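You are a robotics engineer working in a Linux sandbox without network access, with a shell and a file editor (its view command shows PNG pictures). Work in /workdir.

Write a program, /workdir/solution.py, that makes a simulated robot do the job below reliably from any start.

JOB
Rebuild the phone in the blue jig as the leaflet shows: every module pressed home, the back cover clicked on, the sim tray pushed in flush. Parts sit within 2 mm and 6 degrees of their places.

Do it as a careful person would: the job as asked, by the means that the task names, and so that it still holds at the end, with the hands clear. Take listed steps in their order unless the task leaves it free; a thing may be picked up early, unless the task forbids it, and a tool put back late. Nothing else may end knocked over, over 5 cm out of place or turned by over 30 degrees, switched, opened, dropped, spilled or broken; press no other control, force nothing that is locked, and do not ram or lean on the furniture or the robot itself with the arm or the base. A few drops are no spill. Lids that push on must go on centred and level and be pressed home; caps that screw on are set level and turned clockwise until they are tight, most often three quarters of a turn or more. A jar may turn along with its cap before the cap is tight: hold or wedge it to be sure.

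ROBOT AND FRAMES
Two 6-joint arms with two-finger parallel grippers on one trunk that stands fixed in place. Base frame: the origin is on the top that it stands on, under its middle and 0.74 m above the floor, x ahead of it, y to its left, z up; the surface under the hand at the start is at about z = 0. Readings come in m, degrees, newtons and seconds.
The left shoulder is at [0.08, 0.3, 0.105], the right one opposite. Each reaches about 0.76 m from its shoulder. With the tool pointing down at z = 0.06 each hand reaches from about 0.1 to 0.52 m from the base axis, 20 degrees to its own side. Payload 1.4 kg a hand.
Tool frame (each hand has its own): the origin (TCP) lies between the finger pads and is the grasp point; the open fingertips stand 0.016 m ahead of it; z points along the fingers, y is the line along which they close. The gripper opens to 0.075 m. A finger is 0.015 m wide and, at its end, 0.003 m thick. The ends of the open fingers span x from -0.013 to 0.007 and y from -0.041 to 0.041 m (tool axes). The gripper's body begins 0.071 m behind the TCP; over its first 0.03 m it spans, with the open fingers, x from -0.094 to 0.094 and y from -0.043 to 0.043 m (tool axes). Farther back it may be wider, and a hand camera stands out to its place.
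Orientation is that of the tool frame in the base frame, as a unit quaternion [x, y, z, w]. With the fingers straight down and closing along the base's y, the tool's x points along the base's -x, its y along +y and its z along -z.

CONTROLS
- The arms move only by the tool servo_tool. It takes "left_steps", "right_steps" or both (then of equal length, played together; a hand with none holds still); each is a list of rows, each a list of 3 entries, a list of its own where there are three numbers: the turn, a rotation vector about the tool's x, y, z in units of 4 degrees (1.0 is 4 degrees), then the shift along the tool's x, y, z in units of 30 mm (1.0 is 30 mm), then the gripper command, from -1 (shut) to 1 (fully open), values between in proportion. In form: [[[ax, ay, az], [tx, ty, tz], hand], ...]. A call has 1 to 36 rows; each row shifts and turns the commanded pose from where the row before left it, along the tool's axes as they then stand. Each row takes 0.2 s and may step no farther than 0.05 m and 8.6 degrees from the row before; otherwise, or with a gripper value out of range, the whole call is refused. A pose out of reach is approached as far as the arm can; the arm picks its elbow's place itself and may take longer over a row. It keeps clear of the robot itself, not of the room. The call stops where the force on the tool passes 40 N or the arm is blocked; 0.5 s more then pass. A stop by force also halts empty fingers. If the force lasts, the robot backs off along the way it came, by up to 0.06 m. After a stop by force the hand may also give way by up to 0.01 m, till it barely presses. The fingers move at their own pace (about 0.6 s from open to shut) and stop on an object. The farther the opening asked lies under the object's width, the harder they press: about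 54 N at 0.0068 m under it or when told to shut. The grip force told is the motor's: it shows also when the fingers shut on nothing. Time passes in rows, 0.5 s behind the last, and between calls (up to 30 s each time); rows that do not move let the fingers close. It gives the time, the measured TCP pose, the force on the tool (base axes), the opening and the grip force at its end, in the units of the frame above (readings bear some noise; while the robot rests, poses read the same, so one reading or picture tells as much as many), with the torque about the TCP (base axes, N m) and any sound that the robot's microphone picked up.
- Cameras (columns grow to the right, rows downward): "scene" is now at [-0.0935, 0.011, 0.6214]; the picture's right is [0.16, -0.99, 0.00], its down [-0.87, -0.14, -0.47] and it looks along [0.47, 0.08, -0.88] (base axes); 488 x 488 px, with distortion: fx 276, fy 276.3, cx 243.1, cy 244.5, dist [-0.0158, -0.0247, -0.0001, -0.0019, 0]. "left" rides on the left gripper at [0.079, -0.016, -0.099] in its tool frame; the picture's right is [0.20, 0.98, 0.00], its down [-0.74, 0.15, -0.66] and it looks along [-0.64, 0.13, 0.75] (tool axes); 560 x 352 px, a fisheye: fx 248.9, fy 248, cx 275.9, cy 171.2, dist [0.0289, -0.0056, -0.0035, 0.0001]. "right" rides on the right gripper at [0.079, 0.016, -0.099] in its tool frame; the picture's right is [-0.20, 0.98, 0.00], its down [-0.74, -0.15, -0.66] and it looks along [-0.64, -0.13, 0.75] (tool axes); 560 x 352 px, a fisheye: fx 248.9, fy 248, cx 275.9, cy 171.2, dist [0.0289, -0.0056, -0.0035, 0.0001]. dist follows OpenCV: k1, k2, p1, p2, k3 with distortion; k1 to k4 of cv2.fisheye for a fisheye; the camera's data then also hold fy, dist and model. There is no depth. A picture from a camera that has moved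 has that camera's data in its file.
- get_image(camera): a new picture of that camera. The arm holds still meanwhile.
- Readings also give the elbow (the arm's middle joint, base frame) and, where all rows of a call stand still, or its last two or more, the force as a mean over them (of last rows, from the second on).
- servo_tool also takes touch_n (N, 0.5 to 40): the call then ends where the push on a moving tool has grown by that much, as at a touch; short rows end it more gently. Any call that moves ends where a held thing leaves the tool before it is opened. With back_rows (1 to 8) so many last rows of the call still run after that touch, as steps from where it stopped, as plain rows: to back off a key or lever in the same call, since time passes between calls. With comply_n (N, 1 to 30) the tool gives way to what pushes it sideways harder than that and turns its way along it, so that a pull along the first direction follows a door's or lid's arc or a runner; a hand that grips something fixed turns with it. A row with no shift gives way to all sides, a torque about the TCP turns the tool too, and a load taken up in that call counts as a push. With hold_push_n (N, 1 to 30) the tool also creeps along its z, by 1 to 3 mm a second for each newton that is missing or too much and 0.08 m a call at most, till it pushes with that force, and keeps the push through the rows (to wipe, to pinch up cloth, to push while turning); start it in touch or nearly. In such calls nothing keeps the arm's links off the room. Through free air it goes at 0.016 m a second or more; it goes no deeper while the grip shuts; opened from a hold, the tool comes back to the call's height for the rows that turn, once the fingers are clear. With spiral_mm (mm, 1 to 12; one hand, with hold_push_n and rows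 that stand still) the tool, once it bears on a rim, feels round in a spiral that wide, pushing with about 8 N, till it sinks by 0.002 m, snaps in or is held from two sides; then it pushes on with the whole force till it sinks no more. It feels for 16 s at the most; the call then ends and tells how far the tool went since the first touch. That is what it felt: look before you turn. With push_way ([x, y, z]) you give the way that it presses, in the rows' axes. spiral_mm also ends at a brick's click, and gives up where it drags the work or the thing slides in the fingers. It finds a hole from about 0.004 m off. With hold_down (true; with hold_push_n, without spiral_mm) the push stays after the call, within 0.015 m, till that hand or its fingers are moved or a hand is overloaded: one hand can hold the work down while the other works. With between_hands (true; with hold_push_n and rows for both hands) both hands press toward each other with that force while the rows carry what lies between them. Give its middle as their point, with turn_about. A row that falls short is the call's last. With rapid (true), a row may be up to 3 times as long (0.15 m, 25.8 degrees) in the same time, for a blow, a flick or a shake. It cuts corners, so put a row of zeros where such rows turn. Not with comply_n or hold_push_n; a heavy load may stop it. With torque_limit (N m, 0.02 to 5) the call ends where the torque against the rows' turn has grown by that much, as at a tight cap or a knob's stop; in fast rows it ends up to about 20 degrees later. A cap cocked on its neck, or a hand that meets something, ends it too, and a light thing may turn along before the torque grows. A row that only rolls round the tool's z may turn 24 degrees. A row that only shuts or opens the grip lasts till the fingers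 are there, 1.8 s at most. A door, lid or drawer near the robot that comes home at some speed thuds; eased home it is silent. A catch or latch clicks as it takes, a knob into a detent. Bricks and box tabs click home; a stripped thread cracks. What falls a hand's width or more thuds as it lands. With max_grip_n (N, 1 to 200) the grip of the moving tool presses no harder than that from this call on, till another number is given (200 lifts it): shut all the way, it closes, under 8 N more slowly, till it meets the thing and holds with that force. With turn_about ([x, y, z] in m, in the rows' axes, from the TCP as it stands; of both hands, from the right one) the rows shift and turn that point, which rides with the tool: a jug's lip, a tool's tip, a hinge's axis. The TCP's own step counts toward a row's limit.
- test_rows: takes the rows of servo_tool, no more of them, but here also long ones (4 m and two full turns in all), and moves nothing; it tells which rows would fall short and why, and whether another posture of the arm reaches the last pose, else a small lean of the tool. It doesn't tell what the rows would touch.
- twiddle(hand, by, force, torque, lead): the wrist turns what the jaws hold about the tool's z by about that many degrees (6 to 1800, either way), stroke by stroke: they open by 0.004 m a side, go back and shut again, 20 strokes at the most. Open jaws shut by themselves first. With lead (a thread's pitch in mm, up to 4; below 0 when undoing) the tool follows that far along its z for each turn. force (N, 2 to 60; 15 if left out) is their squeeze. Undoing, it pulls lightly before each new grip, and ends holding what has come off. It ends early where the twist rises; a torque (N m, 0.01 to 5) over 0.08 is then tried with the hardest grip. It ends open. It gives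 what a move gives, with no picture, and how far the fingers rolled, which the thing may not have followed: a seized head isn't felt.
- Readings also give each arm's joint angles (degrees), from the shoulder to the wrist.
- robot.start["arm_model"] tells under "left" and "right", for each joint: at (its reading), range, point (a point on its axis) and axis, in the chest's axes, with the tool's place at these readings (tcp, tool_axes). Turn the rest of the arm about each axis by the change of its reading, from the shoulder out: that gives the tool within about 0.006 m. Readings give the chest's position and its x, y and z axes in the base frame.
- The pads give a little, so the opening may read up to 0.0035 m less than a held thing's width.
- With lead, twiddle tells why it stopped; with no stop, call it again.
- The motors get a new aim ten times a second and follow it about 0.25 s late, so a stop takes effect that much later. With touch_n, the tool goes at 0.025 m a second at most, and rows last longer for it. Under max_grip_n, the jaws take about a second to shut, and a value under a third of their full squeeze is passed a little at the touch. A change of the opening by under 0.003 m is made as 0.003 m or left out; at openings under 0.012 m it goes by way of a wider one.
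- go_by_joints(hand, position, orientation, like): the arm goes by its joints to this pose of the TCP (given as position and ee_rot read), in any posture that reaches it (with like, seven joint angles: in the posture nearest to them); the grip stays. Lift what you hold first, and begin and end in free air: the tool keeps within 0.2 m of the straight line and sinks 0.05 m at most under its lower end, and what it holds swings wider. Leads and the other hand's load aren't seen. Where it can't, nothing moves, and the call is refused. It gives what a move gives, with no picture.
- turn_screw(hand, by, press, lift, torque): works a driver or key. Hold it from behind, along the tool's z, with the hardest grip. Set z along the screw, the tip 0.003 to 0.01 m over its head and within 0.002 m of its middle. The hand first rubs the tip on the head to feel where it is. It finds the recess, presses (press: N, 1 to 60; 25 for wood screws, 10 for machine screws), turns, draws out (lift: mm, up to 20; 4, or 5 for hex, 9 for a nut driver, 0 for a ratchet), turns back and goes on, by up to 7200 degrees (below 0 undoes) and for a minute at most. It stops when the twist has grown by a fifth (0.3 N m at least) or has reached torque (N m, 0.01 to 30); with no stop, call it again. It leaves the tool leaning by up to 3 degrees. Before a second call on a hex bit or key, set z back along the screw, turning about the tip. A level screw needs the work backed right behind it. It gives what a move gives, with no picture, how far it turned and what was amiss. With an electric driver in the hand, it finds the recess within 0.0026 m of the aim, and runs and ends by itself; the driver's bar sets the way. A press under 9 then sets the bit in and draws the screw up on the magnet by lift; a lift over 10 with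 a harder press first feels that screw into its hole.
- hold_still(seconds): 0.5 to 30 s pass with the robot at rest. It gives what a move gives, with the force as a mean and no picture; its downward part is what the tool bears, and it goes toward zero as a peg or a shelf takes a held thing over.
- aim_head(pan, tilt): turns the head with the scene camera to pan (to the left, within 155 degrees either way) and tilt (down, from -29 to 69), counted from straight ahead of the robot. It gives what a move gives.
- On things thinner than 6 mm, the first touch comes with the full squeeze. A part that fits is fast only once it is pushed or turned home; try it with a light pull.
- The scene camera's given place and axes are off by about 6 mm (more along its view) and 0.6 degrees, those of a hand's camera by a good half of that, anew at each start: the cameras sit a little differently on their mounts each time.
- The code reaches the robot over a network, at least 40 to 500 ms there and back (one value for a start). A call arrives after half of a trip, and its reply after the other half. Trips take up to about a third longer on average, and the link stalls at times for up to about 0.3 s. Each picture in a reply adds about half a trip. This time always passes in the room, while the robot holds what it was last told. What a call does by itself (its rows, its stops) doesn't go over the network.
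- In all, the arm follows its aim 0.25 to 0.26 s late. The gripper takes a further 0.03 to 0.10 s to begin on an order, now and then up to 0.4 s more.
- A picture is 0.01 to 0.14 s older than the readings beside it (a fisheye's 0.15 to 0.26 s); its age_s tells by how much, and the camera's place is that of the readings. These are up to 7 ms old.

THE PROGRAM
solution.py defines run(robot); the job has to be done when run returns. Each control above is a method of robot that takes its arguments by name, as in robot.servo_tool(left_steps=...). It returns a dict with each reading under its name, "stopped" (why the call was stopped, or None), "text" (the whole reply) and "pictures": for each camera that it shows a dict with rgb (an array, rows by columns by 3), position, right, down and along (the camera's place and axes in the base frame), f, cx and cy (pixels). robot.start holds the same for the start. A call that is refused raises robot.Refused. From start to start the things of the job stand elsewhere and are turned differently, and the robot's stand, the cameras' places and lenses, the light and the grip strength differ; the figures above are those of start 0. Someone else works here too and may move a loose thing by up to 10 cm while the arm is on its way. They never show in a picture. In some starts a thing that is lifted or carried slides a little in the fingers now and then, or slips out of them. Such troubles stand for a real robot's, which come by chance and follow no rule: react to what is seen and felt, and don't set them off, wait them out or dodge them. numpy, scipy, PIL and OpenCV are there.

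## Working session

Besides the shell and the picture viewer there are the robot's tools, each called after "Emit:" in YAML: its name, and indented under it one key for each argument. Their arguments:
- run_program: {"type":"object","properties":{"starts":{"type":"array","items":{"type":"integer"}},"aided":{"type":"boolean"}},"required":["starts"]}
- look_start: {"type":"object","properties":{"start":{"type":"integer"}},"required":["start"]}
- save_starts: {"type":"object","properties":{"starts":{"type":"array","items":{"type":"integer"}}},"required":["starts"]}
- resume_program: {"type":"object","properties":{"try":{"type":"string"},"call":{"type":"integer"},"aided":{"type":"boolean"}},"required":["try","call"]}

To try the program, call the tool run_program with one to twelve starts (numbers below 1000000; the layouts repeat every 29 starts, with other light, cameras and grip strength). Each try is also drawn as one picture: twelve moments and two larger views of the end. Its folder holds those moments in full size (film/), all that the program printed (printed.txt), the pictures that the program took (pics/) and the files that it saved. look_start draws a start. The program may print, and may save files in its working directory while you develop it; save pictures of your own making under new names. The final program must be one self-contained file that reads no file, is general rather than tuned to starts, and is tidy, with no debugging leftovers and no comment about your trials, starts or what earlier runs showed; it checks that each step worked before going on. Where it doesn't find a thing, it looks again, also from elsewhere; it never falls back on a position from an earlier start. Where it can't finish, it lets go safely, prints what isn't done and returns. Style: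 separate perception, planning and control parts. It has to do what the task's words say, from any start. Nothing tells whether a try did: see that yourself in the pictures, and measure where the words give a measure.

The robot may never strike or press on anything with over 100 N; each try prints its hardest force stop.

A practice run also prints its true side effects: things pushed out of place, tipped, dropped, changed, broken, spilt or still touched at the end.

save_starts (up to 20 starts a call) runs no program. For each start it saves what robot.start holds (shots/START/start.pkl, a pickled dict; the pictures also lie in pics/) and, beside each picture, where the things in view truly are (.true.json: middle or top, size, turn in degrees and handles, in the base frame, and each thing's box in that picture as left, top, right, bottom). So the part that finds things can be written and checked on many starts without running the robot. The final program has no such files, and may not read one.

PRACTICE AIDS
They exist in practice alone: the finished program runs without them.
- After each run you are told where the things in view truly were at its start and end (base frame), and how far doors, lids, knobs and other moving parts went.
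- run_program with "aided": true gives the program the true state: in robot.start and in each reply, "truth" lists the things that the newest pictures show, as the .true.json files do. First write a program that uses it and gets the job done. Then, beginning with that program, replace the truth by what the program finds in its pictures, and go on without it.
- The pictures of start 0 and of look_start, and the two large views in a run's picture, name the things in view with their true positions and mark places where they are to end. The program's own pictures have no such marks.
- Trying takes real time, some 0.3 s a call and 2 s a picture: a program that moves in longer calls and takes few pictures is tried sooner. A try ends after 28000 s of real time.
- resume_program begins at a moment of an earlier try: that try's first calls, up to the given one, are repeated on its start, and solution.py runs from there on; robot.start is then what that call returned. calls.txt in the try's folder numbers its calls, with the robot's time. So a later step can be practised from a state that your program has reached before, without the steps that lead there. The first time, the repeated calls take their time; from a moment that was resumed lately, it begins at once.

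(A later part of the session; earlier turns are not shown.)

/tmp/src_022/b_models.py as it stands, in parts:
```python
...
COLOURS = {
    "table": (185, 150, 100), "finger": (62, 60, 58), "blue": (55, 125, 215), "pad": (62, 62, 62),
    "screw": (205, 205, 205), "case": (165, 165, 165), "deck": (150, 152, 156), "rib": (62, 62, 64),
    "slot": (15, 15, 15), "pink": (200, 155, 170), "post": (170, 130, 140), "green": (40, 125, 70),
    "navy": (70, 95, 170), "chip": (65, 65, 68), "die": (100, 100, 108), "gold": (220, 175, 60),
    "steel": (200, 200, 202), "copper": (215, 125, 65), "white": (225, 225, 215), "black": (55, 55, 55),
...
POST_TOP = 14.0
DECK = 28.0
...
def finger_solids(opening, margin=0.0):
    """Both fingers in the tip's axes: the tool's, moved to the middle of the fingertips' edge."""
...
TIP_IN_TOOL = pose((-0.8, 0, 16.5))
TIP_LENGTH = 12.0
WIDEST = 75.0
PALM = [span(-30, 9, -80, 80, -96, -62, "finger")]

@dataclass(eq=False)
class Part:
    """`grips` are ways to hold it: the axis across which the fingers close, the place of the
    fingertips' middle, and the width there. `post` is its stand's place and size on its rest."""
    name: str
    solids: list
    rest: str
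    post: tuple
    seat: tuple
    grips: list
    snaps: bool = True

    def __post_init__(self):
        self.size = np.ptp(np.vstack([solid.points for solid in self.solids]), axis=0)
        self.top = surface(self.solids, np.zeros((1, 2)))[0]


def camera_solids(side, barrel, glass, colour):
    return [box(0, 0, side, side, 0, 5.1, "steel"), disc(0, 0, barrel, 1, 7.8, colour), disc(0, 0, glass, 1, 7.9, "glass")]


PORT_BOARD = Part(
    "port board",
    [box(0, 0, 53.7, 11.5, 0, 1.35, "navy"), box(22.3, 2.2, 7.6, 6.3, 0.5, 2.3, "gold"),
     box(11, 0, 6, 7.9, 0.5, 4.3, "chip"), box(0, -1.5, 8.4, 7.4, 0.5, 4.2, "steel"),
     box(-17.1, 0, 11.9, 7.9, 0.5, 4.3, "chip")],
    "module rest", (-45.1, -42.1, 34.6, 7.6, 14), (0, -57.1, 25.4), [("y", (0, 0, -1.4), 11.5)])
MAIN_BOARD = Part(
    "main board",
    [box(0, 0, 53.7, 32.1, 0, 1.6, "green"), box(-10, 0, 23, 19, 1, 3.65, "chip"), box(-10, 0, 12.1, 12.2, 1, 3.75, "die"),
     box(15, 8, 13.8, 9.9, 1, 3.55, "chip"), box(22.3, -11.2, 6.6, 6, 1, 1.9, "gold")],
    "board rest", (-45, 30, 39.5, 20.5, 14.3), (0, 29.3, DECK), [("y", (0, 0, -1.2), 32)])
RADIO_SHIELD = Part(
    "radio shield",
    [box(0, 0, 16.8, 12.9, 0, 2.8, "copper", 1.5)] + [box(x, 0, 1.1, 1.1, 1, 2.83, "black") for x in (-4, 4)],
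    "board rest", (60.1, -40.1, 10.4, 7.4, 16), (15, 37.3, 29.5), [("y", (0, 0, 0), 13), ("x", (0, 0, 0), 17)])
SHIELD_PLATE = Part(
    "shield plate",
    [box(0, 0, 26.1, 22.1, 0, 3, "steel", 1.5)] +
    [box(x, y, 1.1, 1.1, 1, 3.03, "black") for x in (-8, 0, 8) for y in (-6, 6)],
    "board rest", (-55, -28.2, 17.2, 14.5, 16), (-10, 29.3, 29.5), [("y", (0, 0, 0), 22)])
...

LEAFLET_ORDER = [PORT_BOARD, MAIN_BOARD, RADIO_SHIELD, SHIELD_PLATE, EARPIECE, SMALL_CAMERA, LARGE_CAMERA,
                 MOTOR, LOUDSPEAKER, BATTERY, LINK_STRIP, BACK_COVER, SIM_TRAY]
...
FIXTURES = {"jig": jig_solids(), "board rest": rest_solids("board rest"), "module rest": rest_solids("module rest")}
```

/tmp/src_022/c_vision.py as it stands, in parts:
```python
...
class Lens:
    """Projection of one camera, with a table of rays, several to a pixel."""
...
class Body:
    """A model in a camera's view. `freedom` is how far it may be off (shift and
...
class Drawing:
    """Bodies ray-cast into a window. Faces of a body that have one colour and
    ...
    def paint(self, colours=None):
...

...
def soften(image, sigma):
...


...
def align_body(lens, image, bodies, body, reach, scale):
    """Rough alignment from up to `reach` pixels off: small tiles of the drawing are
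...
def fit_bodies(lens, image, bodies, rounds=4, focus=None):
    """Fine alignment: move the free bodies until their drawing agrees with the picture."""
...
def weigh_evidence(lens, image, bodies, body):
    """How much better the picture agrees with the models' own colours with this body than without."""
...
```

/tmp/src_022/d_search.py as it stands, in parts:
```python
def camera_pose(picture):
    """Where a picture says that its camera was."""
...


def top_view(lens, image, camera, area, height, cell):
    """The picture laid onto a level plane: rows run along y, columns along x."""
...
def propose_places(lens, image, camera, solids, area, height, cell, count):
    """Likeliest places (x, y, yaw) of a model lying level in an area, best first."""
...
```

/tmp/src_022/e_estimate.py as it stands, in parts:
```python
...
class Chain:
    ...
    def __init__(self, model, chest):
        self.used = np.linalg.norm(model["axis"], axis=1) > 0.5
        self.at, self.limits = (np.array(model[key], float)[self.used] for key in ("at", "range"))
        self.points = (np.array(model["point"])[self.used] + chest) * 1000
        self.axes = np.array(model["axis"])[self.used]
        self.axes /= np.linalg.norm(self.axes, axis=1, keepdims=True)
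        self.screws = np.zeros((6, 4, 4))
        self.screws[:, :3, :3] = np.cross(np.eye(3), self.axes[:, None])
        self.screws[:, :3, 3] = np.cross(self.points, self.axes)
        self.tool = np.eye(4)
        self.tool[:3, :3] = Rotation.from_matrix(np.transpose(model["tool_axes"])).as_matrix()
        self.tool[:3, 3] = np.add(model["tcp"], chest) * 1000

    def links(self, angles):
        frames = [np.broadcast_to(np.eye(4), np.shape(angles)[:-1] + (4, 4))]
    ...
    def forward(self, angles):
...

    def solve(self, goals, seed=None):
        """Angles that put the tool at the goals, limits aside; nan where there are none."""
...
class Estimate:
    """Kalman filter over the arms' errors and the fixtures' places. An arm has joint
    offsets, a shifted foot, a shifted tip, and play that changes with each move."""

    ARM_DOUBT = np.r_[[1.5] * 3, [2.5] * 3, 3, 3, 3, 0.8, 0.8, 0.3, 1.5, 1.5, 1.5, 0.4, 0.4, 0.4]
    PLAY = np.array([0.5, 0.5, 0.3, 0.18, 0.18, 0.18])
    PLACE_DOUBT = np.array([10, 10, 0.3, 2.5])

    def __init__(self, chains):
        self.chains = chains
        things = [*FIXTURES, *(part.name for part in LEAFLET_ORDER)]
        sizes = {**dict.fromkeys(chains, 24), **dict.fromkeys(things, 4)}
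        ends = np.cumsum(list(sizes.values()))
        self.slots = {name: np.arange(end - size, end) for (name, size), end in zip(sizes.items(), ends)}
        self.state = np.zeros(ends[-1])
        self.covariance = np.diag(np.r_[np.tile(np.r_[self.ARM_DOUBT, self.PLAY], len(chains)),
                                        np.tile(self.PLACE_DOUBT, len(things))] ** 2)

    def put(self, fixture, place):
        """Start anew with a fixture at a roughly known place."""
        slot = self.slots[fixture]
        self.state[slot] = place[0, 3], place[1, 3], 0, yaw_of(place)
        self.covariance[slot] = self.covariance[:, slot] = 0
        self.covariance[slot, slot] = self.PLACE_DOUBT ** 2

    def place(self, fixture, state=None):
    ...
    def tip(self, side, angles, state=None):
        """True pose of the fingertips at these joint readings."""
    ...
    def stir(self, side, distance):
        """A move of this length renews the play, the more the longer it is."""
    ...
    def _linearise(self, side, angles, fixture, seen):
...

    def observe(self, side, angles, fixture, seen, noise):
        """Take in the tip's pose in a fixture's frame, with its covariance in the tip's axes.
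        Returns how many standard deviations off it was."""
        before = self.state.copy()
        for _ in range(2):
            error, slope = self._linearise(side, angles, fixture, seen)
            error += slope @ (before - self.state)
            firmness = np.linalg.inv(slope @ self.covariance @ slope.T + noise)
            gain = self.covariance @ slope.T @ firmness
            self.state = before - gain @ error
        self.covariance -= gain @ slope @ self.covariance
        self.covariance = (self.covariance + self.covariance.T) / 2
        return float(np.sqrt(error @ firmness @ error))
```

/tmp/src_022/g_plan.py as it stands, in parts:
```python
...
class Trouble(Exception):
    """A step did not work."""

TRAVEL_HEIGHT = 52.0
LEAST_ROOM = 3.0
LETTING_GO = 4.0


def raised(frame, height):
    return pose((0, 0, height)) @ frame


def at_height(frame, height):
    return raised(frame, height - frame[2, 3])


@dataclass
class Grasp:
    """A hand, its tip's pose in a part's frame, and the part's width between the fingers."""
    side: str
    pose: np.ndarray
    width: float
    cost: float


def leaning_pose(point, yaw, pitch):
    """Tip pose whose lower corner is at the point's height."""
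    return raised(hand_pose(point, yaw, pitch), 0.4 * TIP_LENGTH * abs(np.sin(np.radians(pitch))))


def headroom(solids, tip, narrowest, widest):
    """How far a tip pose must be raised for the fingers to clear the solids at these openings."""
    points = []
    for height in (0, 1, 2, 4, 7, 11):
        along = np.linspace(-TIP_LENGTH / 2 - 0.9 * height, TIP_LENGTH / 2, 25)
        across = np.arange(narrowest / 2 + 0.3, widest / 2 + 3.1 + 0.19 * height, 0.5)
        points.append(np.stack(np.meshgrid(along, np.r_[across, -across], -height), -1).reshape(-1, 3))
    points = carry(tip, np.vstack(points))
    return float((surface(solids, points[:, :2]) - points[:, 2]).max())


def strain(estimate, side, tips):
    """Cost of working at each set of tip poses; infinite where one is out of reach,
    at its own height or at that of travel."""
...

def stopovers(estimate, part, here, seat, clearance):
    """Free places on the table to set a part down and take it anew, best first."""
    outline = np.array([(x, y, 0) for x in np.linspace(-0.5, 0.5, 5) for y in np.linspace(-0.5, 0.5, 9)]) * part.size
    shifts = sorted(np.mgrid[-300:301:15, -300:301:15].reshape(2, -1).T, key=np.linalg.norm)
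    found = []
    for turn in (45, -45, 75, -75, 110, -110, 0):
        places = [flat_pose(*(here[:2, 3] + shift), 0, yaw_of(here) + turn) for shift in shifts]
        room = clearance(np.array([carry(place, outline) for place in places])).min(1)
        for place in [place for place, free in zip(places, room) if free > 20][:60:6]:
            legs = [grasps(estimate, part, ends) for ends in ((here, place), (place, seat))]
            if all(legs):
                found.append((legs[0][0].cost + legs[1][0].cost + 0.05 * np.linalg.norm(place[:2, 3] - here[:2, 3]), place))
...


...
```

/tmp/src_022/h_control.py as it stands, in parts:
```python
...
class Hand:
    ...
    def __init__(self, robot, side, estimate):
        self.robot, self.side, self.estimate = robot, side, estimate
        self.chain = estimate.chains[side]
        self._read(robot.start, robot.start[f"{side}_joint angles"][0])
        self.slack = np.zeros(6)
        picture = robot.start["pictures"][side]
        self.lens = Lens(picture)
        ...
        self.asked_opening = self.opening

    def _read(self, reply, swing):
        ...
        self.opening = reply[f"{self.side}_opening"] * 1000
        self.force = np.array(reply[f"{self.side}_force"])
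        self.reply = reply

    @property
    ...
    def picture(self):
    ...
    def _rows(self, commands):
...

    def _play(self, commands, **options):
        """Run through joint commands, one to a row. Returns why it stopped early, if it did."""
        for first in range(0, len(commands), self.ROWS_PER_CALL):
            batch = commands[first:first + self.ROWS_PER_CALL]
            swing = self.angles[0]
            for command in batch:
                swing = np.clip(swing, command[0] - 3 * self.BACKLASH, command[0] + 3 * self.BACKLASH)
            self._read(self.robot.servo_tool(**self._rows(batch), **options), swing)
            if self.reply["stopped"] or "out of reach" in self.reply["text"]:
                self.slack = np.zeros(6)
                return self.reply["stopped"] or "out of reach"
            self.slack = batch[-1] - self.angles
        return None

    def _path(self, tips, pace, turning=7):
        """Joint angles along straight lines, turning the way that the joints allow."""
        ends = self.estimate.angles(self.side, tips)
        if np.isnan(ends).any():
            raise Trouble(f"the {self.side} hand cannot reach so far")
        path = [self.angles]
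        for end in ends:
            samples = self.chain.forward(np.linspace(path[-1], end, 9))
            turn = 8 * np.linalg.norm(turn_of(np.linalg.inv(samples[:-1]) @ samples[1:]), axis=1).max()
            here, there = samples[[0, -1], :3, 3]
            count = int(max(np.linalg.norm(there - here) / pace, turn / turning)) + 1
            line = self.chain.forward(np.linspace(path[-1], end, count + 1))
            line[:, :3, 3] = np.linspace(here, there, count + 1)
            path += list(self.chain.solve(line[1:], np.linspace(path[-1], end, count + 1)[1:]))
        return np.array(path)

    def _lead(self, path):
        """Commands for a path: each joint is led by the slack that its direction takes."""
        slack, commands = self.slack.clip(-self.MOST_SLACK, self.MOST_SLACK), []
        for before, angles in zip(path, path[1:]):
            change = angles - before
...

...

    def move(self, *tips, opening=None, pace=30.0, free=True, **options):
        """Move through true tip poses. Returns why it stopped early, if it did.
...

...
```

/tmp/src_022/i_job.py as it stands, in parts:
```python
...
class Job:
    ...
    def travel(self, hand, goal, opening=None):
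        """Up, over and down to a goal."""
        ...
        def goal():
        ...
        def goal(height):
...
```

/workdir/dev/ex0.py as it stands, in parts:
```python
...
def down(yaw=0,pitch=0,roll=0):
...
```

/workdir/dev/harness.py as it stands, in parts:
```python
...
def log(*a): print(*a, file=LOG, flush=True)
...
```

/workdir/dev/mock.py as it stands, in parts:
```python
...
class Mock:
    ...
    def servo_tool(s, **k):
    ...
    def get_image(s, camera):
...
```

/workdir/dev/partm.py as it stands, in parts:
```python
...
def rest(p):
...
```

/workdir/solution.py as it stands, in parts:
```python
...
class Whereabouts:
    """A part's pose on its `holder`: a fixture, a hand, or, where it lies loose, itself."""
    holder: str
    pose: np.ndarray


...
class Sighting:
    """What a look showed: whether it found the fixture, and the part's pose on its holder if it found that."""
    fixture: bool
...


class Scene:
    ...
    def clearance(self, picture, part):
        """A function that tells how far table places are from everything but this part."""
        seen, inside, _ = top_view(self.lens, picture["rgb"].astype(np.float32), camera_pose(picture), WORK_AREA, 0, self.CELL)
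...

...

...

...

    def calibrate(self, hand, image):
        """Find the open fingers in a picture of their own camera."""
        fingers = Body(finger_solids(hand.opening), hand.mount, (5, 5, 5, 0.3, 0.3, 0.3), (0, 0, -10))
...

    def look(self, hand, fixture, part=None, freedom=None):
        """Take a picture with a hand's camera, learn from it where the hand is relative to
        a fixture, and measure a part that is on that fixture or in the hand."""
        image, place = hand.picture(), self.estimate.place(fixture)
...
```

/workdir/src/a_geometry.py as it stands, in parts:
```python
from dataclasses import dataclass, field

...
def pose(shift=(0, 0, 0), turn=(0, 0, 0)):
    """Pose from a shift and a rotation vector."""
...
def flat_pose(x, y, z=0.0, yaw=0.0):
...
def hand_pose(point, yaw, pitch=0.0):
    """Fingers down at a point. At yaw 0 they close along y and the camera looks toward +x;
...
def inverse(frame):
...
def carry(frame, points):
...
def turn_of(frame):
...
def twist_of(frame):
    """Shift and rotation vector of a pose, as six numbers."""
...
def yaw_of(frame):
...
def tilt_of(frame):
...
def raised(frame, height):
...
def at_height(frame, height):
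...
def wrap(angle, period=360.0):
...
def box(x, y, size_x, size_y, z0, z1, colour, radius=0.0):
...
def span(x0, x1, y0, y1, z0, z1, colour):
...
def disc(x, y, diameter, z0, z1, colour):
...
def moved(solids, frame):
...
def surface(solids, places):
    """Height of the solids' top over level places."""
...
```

```bash
cd /workdir; python - <<'EOF'
p='/workdir/src/b_models.py'; s=open(p).read()
a=s.index('@dataclass(eq=False)\nclass Part:'); b=s.index('LEAFLET_ORDER = [')
new='''@dataclass(eq=False)
class Part:
    """`grips` are ways to hold it, best first: the axis across which the fingers close, the place
    of the fingertips' middle, and the width there. `post` is its stand's place and size on its
    rest. It looks the same after a turn by `symmetry`, and its underside is `hollow` so deep."""
    name: str
    solids: list
    rest: str
    post: tuple
    seat: tuple
    grips: list
    snaps: bool = True
    symmetry: float = 360.0
    hollow: float = 0.0

    def __post_init__(self):
        self.size = np.ptp(np.vstack([solid.points for solid in self.solids]), axis=0)
        self.top = self.height((0, 0))
        half = self.size[:2] / 2 - 0.6
        grid = np.stack(np.meshgrid(*[np.linspace(-end, end, 2 + int(end)) for end in half]), -1).reshape(-1, 2)
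        grid = grid[surface(self.solids, grid) > 0]
        self.sole = np.c_[grid, self.hollow * (abs(grid) < half - 0.1).all(1)]

    def height(self, place):
        return surface(self.solids, np.array([place[:2]], float))[0]


def both_ways(size_x, size_y, z):
    return [("y", (0, 0, z), size_y), ("x", (0, 0, z), size_x)]


def camera_solids(side, barrel, glass, colour):
    return [box(0, 0, side, side, 0, 5.1, "steel"), disc(0, 0, barrel, 1, 7.8, colour), disc(0, 0, glass, 1, 7.9, "glass")]


PORT_BOARD = Part(
    "port board",
    [box(0, 0, 53.7, 11.5, 0, 1.35, "navy"), box(22.3, 2.2, 7.6, 6.3, 0.5, 2.3, "gold"),
     box(11, 0, 6, 7.9, 0.5, 4.3, "chip"), box(0, -1.5, 8.4, 7.4, 0.5, 4.2, "steel"),
     box(-17.1, 0, 11.9, 7.9, 0.5, 4.3, "chip")],
    "module rest", (-45.1, -42.1, 34.6, 7.6, 14), (0, -57.1, 25.4),
    [("y", (0, 0, -1.4), 11.5), ("y", (-17.1, 0, 1.4), 7.9), ("y", (13, 0, 1.4), 7.9)])
MAIN_BOARD = Part(
    "main board",
    [box(0, 0, 53.7, 32.1, 0, 1.6, "green"), box(-10, 0, 23, 19, 1, 3.65, "chip"), box(-10, 0, 12.1, 12.2, 1, 3.75, "die"),
     box(15, 8, 13.8, 9.9, 1, 3.55, "chip"), box(22.3, -11.2, 6.6, 6, 1, 1.9, "gold")],
    "board rest", (-45, 30, 39.5, 20.5, 14.3), (0, 29.3, DECK), both_ways(53.7, 32, -1.2) + [("y", (-10, 0, 1.6), 19)])
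RADIO_SHIELD = Part(
    "radio shield",
    [box(0, 0, 16.8, 12.9, 0, 2.8, "copper", 1.5)] + [box(x, 0, 1.1, 1.1, 1, 2.83, "black") for x in (-4, 4)],
    "board rest", (60.1, -40.1, 10.4, 7.4, 16), (15, 37.3, 29.5), both_ways(17, 13, 0), symmetry=180, hollow=2)
SHIELD_PLATE = Part(
    "shield plate",
    [box(0, 0, 26.1, 22.1, 0, 3, "steel", 1.5)] +
    [box(x, y, 1.1, 1.1, 1, 3.03, "black") for x in (-8, 0, 8) for y in (-6, 6)],
    "board rest", (-55, -28.2, 17.2, 14.5, 16), (-10, 29.3, 29.5), both_ways(26, 22, 0), symmetry=180, hollow=2)
EARPIECE = Part(
    "earpiece", [box(0, 0, 17.1, 9.9, 0, 6, "white", 0.8), box(0, 0, 12.8, 4.8, 1, 6.05, "chip")],
    "board rest", (60.2, -2.1, 11.4, 7.2, 14), (-16.6, 55, 25.2), both_ways(17, 10, 3), snaps=False, symmetry=180)
SMALL_CAMERA = Part(
    "small camera", camera_solids(11.5, 10.1, 5.75, "red"),
    "board rest", (60.2, 36, 7.7, 7.9, 14), (1.9, 55.1, 25.1), both_ways(11.5, 11.5, 2.3), symmetry=90)
LARGE_CAMERA = Part(
    "large camera", camera_solids(12.5, 10.9, 6.7, "black"),
    "board rest", (18, 36, 8.6, 8.3, 14), (18.6, 55.1, 24.6), both_ways(12.5, 12.5, 2.3), symmetry=90)
MOTOR = Part(
    "vibration motor", [disc(0, 0, 11.3, 0, 5.7, "gold"), disc(0, 0, 7, 1, 5.8, "chip")],
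    "module rest", (14.1, -2, 7.6, 7.5, 14), (6.4, -43.7, 25.5), both_ways(11.3, 11.3, 2.7), snaps=False, symmetry=0.1)
LOUDSPEAKER = Part(
    "loudspeaker", [box(0, 0, 25.7, 11.9, 0, 6.4, "black", 1), box(0, 0, 18.3, 8.3, 1, 6.5, "steel")],
    "module rest", (14.1, -42.1, 17.8, 7.7, 14), (-14, -43.7, 25.4), both_ways(25.7, 12, 3.2), symmetry=180)
BATTERY = Part(
    "battery", [span(-21.25, 21.25, -23.6, 17.4, 0, 6, "chip"), span(-21.25, 21.25, 17.4, 23.6, 0, 6, "yellow")],
    "module rest", (-46.1, 24.2, 28, 33, 14), (-5.5, -12.3, 25.4), both_ways(42.5, 47, 2.8)[::-1], snaps=False)
LINK_STRIP = Part(
    "link strip",
    [box(0, 0, 8.4, 76, 0, 2.25, "orange")] + [box(0, y, 7.9, 7.7, 2.25, 4.6, "steel") for y in (-34.2, 34.2)],
    "module rest", (60.3, 4, 5.4, 47.4, 14), (22.3, -18, 28.1),
    [("x", (0, y, -0.5), 8.4) for y in (0, -18, 18, -32, 32)], symmetry=180)
BACK_COVER = Part(
    "back cover",
    [box(0, 0, 59.5, 132, 0, 7.6, "teal", 5.7), box(10.6, 54.7, 33.8, 18.2, 1, 7.7, "black", 4.7),
     disc(18.9, 54.7, 12.1, 1, 7.8, "steel"), disc(2.5, 54.7, 10.8, 1, 7.8, "steel"),
     disc(18.9, 54.7, 9.4, 1, 7.85, "glass"), disc(2.5, 54.7, 8.35, 1, 7.85, "glass")],
    None, None, (0, 0, DECK), [("x", (0, y, 2.5), 60) for y in (0, -25, 25)], hollow=5)
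SIM_TRAY = Part(
    "sim tray",
    [span(-12.6, 15.1, -8.05, 8.05, 0, 1.45, "steel"), span(-15.1, -12.6, -8, 8, 0, 1.75, "teal"),
     span(-8, 7.8, -5.5, 5.5, 0.5, 1.55, "white"), span(-2.8, 6.3, -3.85, 3.85, 0.5, 1.6, "gold")],
    "board rest", (2, -28.2, 19.8, 11.5, 14), (-15, 29.1, 25.1), [("y", (-10, 0, -3.2), 16)], snaps=False)

'''
open(p,'w').write(s[:a]+new+s[b:])

p='/workdir/src/e_estimate.py'; s=open(p).read()
s=s.replace('''    def put(self, fixture, place):
        """Start anew with a fixture at a roughly known place."""
        slot = self.slots[fixture]
        self.state[slot] = place[0, 3], place[1, 3], 0, yaw_of(place)
        self.covariance[slot] = self.covariance[:, slot] = 0
        self.covariance[slot, slot] = self.PLACE_DOUBT ** 2
''','''    def put(self, fixture, place, doubt=10.0):
        """Start anew with a fixture at a place that is known to some mm."""
        slot = self.slots[fixture]
        self.state[slot] = place[0, 3], place[1, 3], 0, yaw_of(place)
        self.covariance[slot] = self.covariance[:, slot] = 0
        self.covariance[slot, slot] = np.square([doubt, doubt, 0.3, 2.5])
''')
s=s.replace("    PLACE_DOUBT = np.array([10, 10, 0.3, 2.5])\n","    MOST_SURPRISE = 8.0\n")
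s=s.replace('''        self.covariance = np.diag(np.r_[np.tile(np.r_[self.ARM_DOUBT, self.PLAY], len(chains)),
                                        np.tile(self.PLACE_DOUBT, len(things))] ** 2)
''','''        self.covariance = np.diag(np.r_[np.tile(np.r_[self.ARM_DOUBT, self.PLAY], len(chains)), np.ones(4 * len(things))] ** 2)
''')
a=s.index('    def observe(')
s=s[:a]+'''    def observe(self, side, angles, fixture, seen, noise):
        """Take in the tip's pose in a fixture's frame, with its covariance in the tip's axes.
        A pose far from the expected one means that the fixture has moved."""
        error, slope = self._linearise(side, angles, fixture, seen)
        surprise = np.sqrt(error @ np.linalg.solve(slope @ self.covariance @ slope.T + noise, error))
        self.surprise = surprise  # dev
        if surprise > self.MOST_SURPRISE:
            self.put(fixture, self.place(fixture))
        before = self.state.copy()
        for _ in range(2):
            error, slope = self._linearise(side, angles, fixture, seen)
            error += slope @ (before - self.state)
            gain = self.covariance @ slope.T @ np.linalg.inv(slope @ self.covariance @ slope.T + noise)
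            self.state = before - gain @ error
        self.covariance -= gain @ slope @ self.covariance
        self.covariance = (self.covariance + self.covariance.T) / 2
'''
s=s.replace('''        self.tool[:3, 3] = np.add(model["tcp"], chest) * 1000
''','''        self.tool[:3, 3] = np.add(model["tcp"], chest) * 1000
        self.roll_centre = pose(carry(inverse(self.tool), self.points[5]) * (1, 1, 0))
''')
open(p,'w').write(s)
EOF
cat > src/f_scene.py <<'EOF'


# ----------------------------------------------------------------------------
# Perception: what lies where.
# ----------------------------------------------------------------------------

WORK_AREA = (40, 600, -450, 500)

# How far a part may be off in a look: shift and turn in its own axes.
LYING = (1.5, 1.5, 0.02, 0.05, 0.05, 4)
LANDED = (1.5, 1.5, 0.5, 3, 3, 5)
TUMBLED = (3, 3, 1, 10, 10, 10)
SLIDING = (3, 0.3, 0.1, 0.3, 1, 1)
HELD = (1.5, 0.1, 0.3, 0.2, 3, 0.3)  # in the tip's axes


@dataclass
class Whereabouts:
    """A part's pose on its `holder`: a fixture, a hand, or, where it lies loose, itself.
    It is `astray` where it has come to lie by chance."""
    holder: str
    pose: np.ndarray
    astray: bool = False


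@dataclass
class Sighting:
    """What a look showed: whether it found the fixture, and the part's pose on its holder if it found that."""
    fixture: bool
    part: np.ndarray = None


def least_turned(part, place, like):
    """Of the poses in which a part looks the same, the one most like another."""
    turn = yaw_of(inverse(place) @ like)
    return place @ flat_pose(0, 0, 0, turn - wrap(turn, part.symmetry))


def come_to_rest(part, place, eye, relief):
    """One camera cannot tell near from far: slide a pose along the line of sight
    until the part bears on what is under it. Where it can lie level there, it does."""
    ray = (place[:3, 3] - eye) / (eye[2] - place[2, 3])
    sinks = np.arange(-20, 20, 0.2)
    for frame in (flat_pose(*place[:3, 3], yaw_of(place)), place):
        points = carry(frame, part.sole) + sinks[:, None, None] * ray
        gaps = points[..., 2] - relief(points.reshape(-1, 3)).reshape(len(sinks), -1)
        free = gaps.min(1) > 0
        touches = np.flatnonzero(free[:-1] & ~free[1:])
        if len(touches) == 0:
            return place
        touch = touches[abs(sinks[touches]).argmin()]
        bearing = part.sole[gaps[touch] < 0.5, :2]
        if frame is place or len(bearing) and (bearing.min(0) < -2).all() and (bearing.max(0) > 2).all():
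            return pose(sinks[touch] * ray) @ frame


class Scene:
    GOOD_MATCH = 0.58
    CELL = 4

    def __init__(self, robot, estimate):
        self.robot, self.estimate = robot, estimate
        self.lens = Lens(robot.start["pictures"]["scene"])
        self.parts = {part: Whereabouts(part.rest, flat_pose(*part.post[:2], POST_TOP)) if part.rest else
                      Whereabouts(part.name, np.eye(4)) for part in LEAFLET_ORDER}
        self.head_turn = 0

    def solids_of(self, fixture, without=None):
        return FIXTURES.get(fixture, []) + [solid for part, where in self.parts.items()
                                            if where.holder == fixture and part is not without
                                            for solid in moved(part.solids, where.pose)]

    def place_of(self, part):
        return self.estimate.place(self.parts[part].holder) @ self.parts[part].pose

    def surroundings(self, part):
        """Solids and place of everything that is known to be on the table, a part aside."""
        names = [*FIXTURES, *(other.name for other, where in self.parts.items()
                              if where.holder == other.name and other is not part)]
        return [(self.solids_of(name, part), self.estimate.place(name)) for name in names]

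    def relief(self, part):
        """A function that tells how high a part's surroundings are under some points."""
        groups = self.surroundings(part)
        return lambda points: np.max([surface(solids, carry(inverse(place), points)[:, :2]) for solids, place in groups], 0)

    def note(self, part, place, doubt=3.0):
        """Record that a part lies astray at a place."""
        for holder, solids in FIXTURES.items():
            if (abs((inverse(self.estimate.place(holder)) @ place)[:2, 3]) < solids[0].cage[-1, :2] + 10).all():
                break
        else:
            holder = part.name
            self.estimate.put(holder, place, doubt)
        self.parts[part] = Whereabouts(holder, inverse(self.estimate.place(holder)) @ place, True)

    def overview(self, turn=0):
        """A picture from the scene camera, with the head turned so far from where it began."""
        if turn != self.head_turn:
            pan, tilt = self.robot.start["head pan, tilt"]
            self.robot.aim_head(pan=pan + turn, tilt=tilt)
            self.head_turn = turn
        return self.robot.get_image(camera="scene")["pictures"]["scene"]

    def find_from_afar(self, picture, solids):
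        """Where a large thing stands on the table in a picture of the scene camera, if it shows."""
        image, camera = picture["rgb"].astype(np.float32), camera_pose(picture)
        height = np.median([solid.points[:, 2].mean() for solid in solids])
        places = propose_places(self.lens, image, camera, solids, WORK_AREA, min(height, 16), 3, 3)
        bodies = [Body(solids, inverse(camera) @ flat_pose(x, y, 0, yaw), (8, 8, 0.5, 0.1, 0.1, 5))
                  for x, y, yaw, score in places if score > 0.75 * places[0][3]]
        for body in bodies:
            align_body(self.lens, image, [body], body, 5, 1)
            fit_bodies(self.lens, image, [body], 5)
        best = max(bodies, key=lambda body: body.match)
        log("afar", [(round(score, 2), round(body.match, 2), (camera @ body.pose)[:2, 3].round()) for body, (*_, score) in zip(bodies, places)])
        return camera @ best.pose if best.match > self.GOOD_MATCH else None

    def clearance(self, picture, part):
        """A function that tells how far table places are from everything but this part."""
        seen, inside, _ = top_view(self.lens, picture["rgb"].astype(np.float32), camera_pose(picture), WORK_AREA, 0, self.CELL)
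        hue = np.log(soften(seen, 0.8) + 20)
        hue -= hue.mean(-1, keepdims=True)
        bare = inside & (np.linalg.norm(hue - np.median(hue[inside], 0), axis=-1) < 0.13)
        cells = np.stack(np.mgrid[:bare.shape[0], :bare.shape[1]][::-1], -1) * self.CELL + WORK_AREA[::2]

        def covered(place, size):
            return (abs((cells - place[:2, 3]) @ place[:2, :2]) < np.divide(size, 2)).all(-1)

        bare |= covered(self.place_of(part), part.size[:2] + 30)
        for name, solids in FIXTURES.items():
            bare &= ~covered(self.estimate.place(name), np.ptp(solids[0].points, axis=0)[:2])
        distance = cv2.distanceTransform(np.pad(bare, 1).astype(np.uint8), cv2.DIST_L2, 5)[1:-1, 1:-1] * self.CELL

        def at(places):
            columns, rows = ((places[..., :2] - WORK_AREA[::2]) / self.CELL).round().astype(int).T
            return distance[rows.clip(0, len(distance) - 1), columns.clip(0, distance.shape[1] - 1)].T
        return at

    def calibrate(self, hand, image):
        """Find the open fingers in a picture of their own camera."""
        fingers = Body(finger_solids(hand.opening), hand.mount, (5, 5, 5, 0.3, 0.3, 0.3), (0, 0, -10))
        palm = Body(PALM, hand.mount, mask=True)
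        for reach, scale in ((24, 2), (6, 1)):
            align_body(hand.lens, image, [fingers, palm], fingers, reach, scale)
            palm.pose = fingers.pose
        fit_bodies(hand.lens, image, [fingers, palm], 8)
        if fingers.match > 0.75:
            hand.mount = fingers.pose
        return fingers.match > 0.75

    def _orient(self, hand, image, fixture, part, expected=True):
        """Fit a fixture to a hand's picture, and learn from that where the hand is. A part on it
        or in the hand is drawn where it is `expected`. Returns the fixture, the fingers and that part."""
        place, where = self.estimate.place(fixture), self.parts.get(part)
        apart = part is not None and fixture != part.name
        doubt = self.estimate.doubt(hand.side, hand.angles, fixture)
        shift, turn = max(2.0, 2 * doubt[:3].max()), max(1.0, 2 * doubt[3:].max())
        anchor = Body(self.solids_of(fixture, part if apart else None), inverse(hand.camera) @ place,
                      (shift,) * 3 + (turn,) * 3, (inverse(place) @ hand.tip)[:3, 3])
        bodies = [anchor, Body(finger_solids(hand.opening, 0.3) + PALM, hand.mount, mask=True)]
        if apart and expected and where.holder == hand.side:
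            bodies.append(Body(part.solids, hand.mount @ where.pose))
        for reach, scale in ((60, 3), (16, 2), (6, 1))[0 if shift > 9 else 1 if shift > 3 else 2:]:
            align_body(hand.lens, image, bodies, anchor, reach, scale)
        if apart and expected and where.holder == fixture:
            bodies.append(Body(part.solids, anchor.pose @ where.pose))
        fit_bodies(hand.lens, image, bodies, 5)
        if anchor.match > self.GOOD_MATCH:
            seen = inverse(anchor.pose) @ hand.mount
            axes = np.kron(np.eye(2), seen[:3, :3])
            noise = 9 * axes.T @ anchor.covariance @ axes + 0.04 ** 2 * np.eye(6)
            self.estimate.observe(hand.side, hand.angles, fixture, seen, noise)
        anchor.freedom = None
        self.last = image, bodies  # dev
        return bodies

    def _measure(self, hand, image, bodies, subject):
        """Fit one body among others to a hand's picture. Returns whether it is there."""
        if min(subject.freedom[:2]) > 2:
            align_body(hand.lens, image, bodies, subject, 7, 1)
        fit_bodies(hand.lens, image, bodies, 6)
        subject.evidence = weigh_evidence(hand.lens, image, bodies, subject)
        return subject.match > 0.45 and subject.evidence > 0.1

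    def look(self, hand, fixture, part=None, freedom=None):
        """Take a picture with a hand's camera, learn from it where the hand is relative to
        a fixture, and measure a part that is on that fixture or in the hand."""
        image = hand.picture()
        bodies = self._orient(hand, image, fixture, part)
        sighting = Sighting(bodies[0].match > self.GOOD_MATCH)
        if len(bodies) > 2:
            where, subject = self.parts[part], bodies[2]
            holder = hand.mount if where.holder == hand.side else bodies[0].pose
            subject.pose, subject.freedom = holder @ where.pose, freedom
            if self._measure(hand, image, bodies, subject):
                sighting.part = inverse(holder) @ subject.pose
        elif sighting.fixture and part is not None:
            sighting.part = self.parts[part].pose
        return sighting

    def search(self, hand, part, centre, radius):
        """Where a part lies face up near a place in a picture of a hand's camera, if it shows."""
        image = hand.picture()
        nearest = min(FIXTURES, key=lambda name: np.linalg.norm(self.estimate.place(name)[:2, 3] - centre[:2]))
        fingers = self._orient(hand, image, nearest, part, False)[1]
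        camera, relief = hand.camera, self.relief(part)
        known = [Body(solids, inverse(camera) @ place) for solids, place in self.surroundings(part)] + [fingers]
        drawn = Drawing(hand.lens, known, (slice(0, hand.lens.height), slice(0, hand.lens.width))).paint()
        strange = (image + 20) * ((np.float32(COLOURS["table"]) + 20) / (soften(drawn, 0.8) + 20)) ** 0.7 - 20
        area = np.repeat(centre[:2], 2) + (-radius, radius, -radius, radius)
        cell = np.clip(part.size.max() / 30, 0.8, 2.5)
        found = []
        for ground in (3, DECK):
            for x, y, yaw, _ in propose_places(hand.lens, strange, camera, part.solids, area, ground + part.top, cell, 5):
                place = come_to_rest(part, flat_pose(x, y, ground, yaw), camera[:3, 3], relief)
                if abs(place[2, 3] - ground) < 16 and place[2, 3] <= DECK + 8:
                    subject = Body(part.solids, inverse(camera) @ place, TUMBLED)
                    if self._measure(hand, image, known + [subject], subject):
                        found.append(subject)
        log("search", [(round(body.match, 2), round(body.evidence, 2), (camera @ body.pose)[:3, 3].round(), round(yaw_of(camera @ body.pose)), round(tilt_of(camera @ body.pose))) for body in found])
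        found = [body for body in found if body.match > 0.6 and body.match + body.evidence > 1.0]
        if not found:
            return None
        best = max(found, key=lambda body: body.match + body.evidence)
        return come_to_rest(part, camera @ best.pose, camera[:3, 3], relief)
EOF
python - <<'EOF'
p='/workdir/src/g_plan.py'; s=open(p).read()
a=s.index('TRAVEL_HEIGHT ='); b=s.index('def stopovers(')
new='''TRAVEL_HEIGHT = 52.0
SEARCH_HEIGHT = 80.0
LEAST_ROOM = 3.0
LEAST_OVERLAP = 1.4
LETTING_GO = 4.0


@dataclass
class Grasp:
    """A hand, its tip's pose in a part's frame, the part's width between the fingers, how much
    higher they could hold it, and their opening as they come down."""
    side: str
    pose: np.ndarray
    width: float
    spare: float
    cost: float
    opening: float = WIDEST


def leaning_pose(point, yaw, pitch):
    """Tip pose whose lower corner is at the point's height."""
    return raised(hand_pose(point, yaw, pitch), 0.4 * TIP_LENGTH * abs(np.sin(np.radians(pitch))))


def headroom(relief, tip, narrowest, widest):
    """How far a tip pose must be raised for the fingers to clear the relief at these openings."""
    points = []
    for height in (0, 1, 2, 4, 7, 11, 16, 22, 30):
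        along = np.arange(TIP_LENGTH / 2, -TIP_LENGTH / 2 - 0.9 * height - 0.1, -0.75)
        across = np.arange(narrowest / 2 + 0.3, widest / 2 + 3.5 + 0.19 * height, 0.5)
        points.append(np.stack(np.meshgrid(along, np.r_[across, -across], -height), -1).reshape(-1, 3))
    points = carry(tip, np.vstack(points))
    return float((relief(points) - points[:, 2]).max())


def strain(estimate, side, tips):
    """Cost of working at each set of tip poses; infinite where one is out of reach,
    at its own height or at that of travel."""
    tips = np.array([[[tip, at_height(tip, max(TRAVEL_HEIGHT, tip[2, 3]))] for tip in row] for row in tips])
    angles = estimate.angles(side, tips)
    room = estimate.chains[side].room(angles).min((1, 2))
    stretch = np.nan_to_num(np.clip(85 - angles[..., 2], 0, None)).max((1, 2))
    return np.where(room < LEAST_ROOM, np.inf, 0.15 * stretch + np.clip(8 - room, 0, None))


def grasps(estimate, part, places):
    """The ways to hold a part at all of these places, best first."""
    yaws, pitches = {"y": (0, 180), "x": (90, -90)}, (0, 5, -5, 10, -10, 15, -15, 20, -20)
    if part is SIM_TRAY:
        yaws, pitches = {"y": (0,)}, (30, 25, 35, 20, 15)
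    ways = []
    for rank, (axis, point, width) in enumerate(part.grips):
        flank = np.add(point, np.multiply((1, 0, 0) if axis == "x" else (0, 1, 0), width / 2 - 0.4))
        spare = part.height(flank) - point[2] - LEAST_OVERLAP
        ways += [(leaning_pose(point, yaw, pitch), width, spare, 10 * rank + 0.8 * abs(pitch - pitches[0]))
                 for yaw in yaws[axis] for pitch in pitches]
    found = []
    for side in estimate.chains:
        costs = strain(estimate, side, [[place @ way[0] for place in places] for way in ways])
        found += [Grasp(side, *way[:3], way[3] + cost) for way, cost in zip(ways, costs) if cost < np.inf]
    return sorted(found, key=lambda grasp: grasp.cost)


def with_room(grasp, place, relief):
    """A grasp raised and narrowed until the fingers clear what is around the part; None if they cannot."""
    options = []
    for gap, handicap in ((8 + 0.1 * grasp.width, 0), (LETTING_GO, 0.5)):
        opening = min(grasp.width + gap, WIDEST)
        lift = max(headroom(relief, place @ grasp.pose, grasp.width, opening), 0)
        options.append((lift + handicap, lift, opening))
    _, lift, opening = min(options)
    if lift > grasp.spare:
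        return None
    return replace(grasp, pose=raised(grasp.pose, lift), opening=opening)


def viewpoints(estimate, centre):
    """Hands and tip poses from which to search around a place, the easiest and most different first."""
    found = []
    for yaw in range(-180, 180, 45):
        tips = [flat_pose(*centre[:2], 0, yaw) @ hand_pose((-back, 0, SEARCH_HEIGHT), 0, pitch)
                for back, pitch in ((10, -20), (35, -10), (60, 0), (110, 0))]
        options = [(cost + 3 * rank, side, rank) for side in estimate.chains
                   for rank, cost in enumerate(strain(estimate, side, [[tip] for tip in tips]))]
        cost, side, rank = min(options)
        if cost < np.inf:
            found.append((cost + 10 * (yaw % 90 > 0), side, tips[rank]))
    return [entry[1:] for entry in sorted(found, key=lambda entry: entry[0])]


'''
s=s[:a]+new+s[b:]
open(p,'w').write(s)
p='/workdir/src/a_geometry.py'; s=open(p).read()
s=s.replace("from dataclasses import dataclass, field","from dataclasses import dataclass, replace")
open(p,'w').write(s)

p='/workdir/src/h_control.py'; s=open(p).read()
s=s.replace('''        self.chain = estimate.chains[side]
        self._read(''','''        self.chain = estimate.chains[side]
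        self.sounds = []
        self._read(''')
s=s.replace('''        self.force = np.array(reply[f"{self.side}_force"])
        self.reply = reply
''','''        self.sounds += [sound for sound in ("snap", "pop") if sound in (reply.get("heard") or "")]
''')
a=s.index('    def _play('); b=s.index('    def _lead(')
s=s[:a]+'''    def _play(self, commands, **options):
        """Run through joint commands, one to a row. Returns why it stopped early, if it did."""
        for first in range(0, len(commands), self.ROWS_PER_CALL):
            batch = commands[first:first + self.ROWS_PER_CALL]
            swing = self.angles[0]
            for command in batch:
                swing = np.clip(swing, command[0] - 3 * self.BACKLASH, command[0] + 3 * self.BACKLASH)
            reply = self.robot.servo_tool(**self._rows(batch), **options)
            self._read(reply, swing)
            if reply["stopped"] or "out of reach" in reply["text"]:
                self.slack = np.zeros(6)
                return reply["stopped"] or "out of reach"
            self.slack = batch[-1] - self.angles
        return None

    def _path(self, tips, pace, turning=7):
        """Joint angles that take the wrist along straight lines, turning the way that the joints allow."""
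        ends = self.estimate.angles(self.side, tips)
        if np.isnan(ends).any():
            raise Trouble(f"the {self.side} hand cannot reach so far")
        path = [self.angles]
        for end in ends:
            samples = self.chain.forward(np.linspace(path[-1], end, 9))
            steps = np.linalg.inv(samples[:-1]) @ samples[1:]
            length, turn = (8 * np.linalg.norm(part, axis=1).max() for part in (steps[:, :3, 3], turn_of(steps)))
            seeds = np.linspace(path[-1], end, int(max(length / pace, turn / turning)) + 2)
            line = self.chain.forward(seeds)
            guide = np.c_[(line @ self.chain.roll_centre)[:, :2, 3], line[:, 2, 3]]
            line[:, :3, 3] += np.linspace(guide[0], guide[-1], len(line)) - guide
            angles = self.chain.solve(line, seeds)
            path += list(np.where(np.isnan(angles), seeds, angles)[1:])
        return np.array(path)

'''+s[b:]
a=s.index('    def move(')
s=s[:a]+'''    def move(self, *tips, opening=None, pace=30.0, free=True):
        """Move through true tip poses. A move through `free` air also corrects the tracked slack."""
        if opening is not None:
            self.asked_opening = opening
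        step = twist_of(inverse(self.tip) @ tips[-1])
        self.estimate.stir(self.side, np.linalg.norm(step[:3]) + 2 * np.linalg.norm(step[3:]))
        path = self._path(tips, pace)
        commands = self._lead(path)
        stopped = self._play(commands + commands[-1:])
        if stopped:
            raise Trouble(f"the {self.side} hand did not get through: {stopped}")
        if free:
            self.slack += 0.3 * (commands[-1] - path[-1] - self.slack)
            self.slack = self.slack.clip(-self.MOST_SLACK, self.MOST_SLACK)

    def miss(self, goal):
        """How far the tip is off a goal: sideways, and in height."""
        offset = self.tip[:3, 3] - goal[:3, 3]
        return np.linalg.norm(offset[:2]), abs(offset[2])

    def settle(self, goal, tolerance, tries=8):
        """Move to a goal and correct by the readings until it is met (sideways, and in height)."""
        for _ in range(tries):
            if np.less(self.miss(goal), tolerance).all():
                break
            self.move(goal, pace=6)

    def grip(self, opening, force=None, ease=False):
        """Move the fingers alone. To `ease` is to stop pressing on what the hand touches as well."""
        self.asked_opening = opening
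        self.estimate.stir(self.side, 5)
        command = self.angles + (0 if ease else self.slack)
        self._play([command] * (4 if force else 1), **({"max_grip_n": force} if force else {}))

    def push(self, forces, until=None):
        """Push on what the tip touches with one force after another, then ease off.
        With `until`, stop as soon as that sound is heard."""
        base, heard = self.angles + self.slack, len(self.sounds)
        tips = self.chain.forward(self.angles + 0.01 * np.eye(7, 6)) @ TIP_IN_TOOL
        commands = base + forces @ (tips[:6, :3, 3] - tips[6, :3, 3]).T / 0.01 / self.STIFFNESS
        for batch in commands[:, None] if until else [commands]:
            ramps = zip([self.angles + self.slack, *batch], batch)
            if self._play([row for before, after in ramps for row in ((before + after) / 2, after, after)]):
                return
            if until in self.sounds[heard:]:
                break
        self._play(list(np.linspace(self.angles + self.slack, base, 5)[1:]) + [base])
'''
open(p,'w').write(s)
EOF
```

```text
(no output)
```

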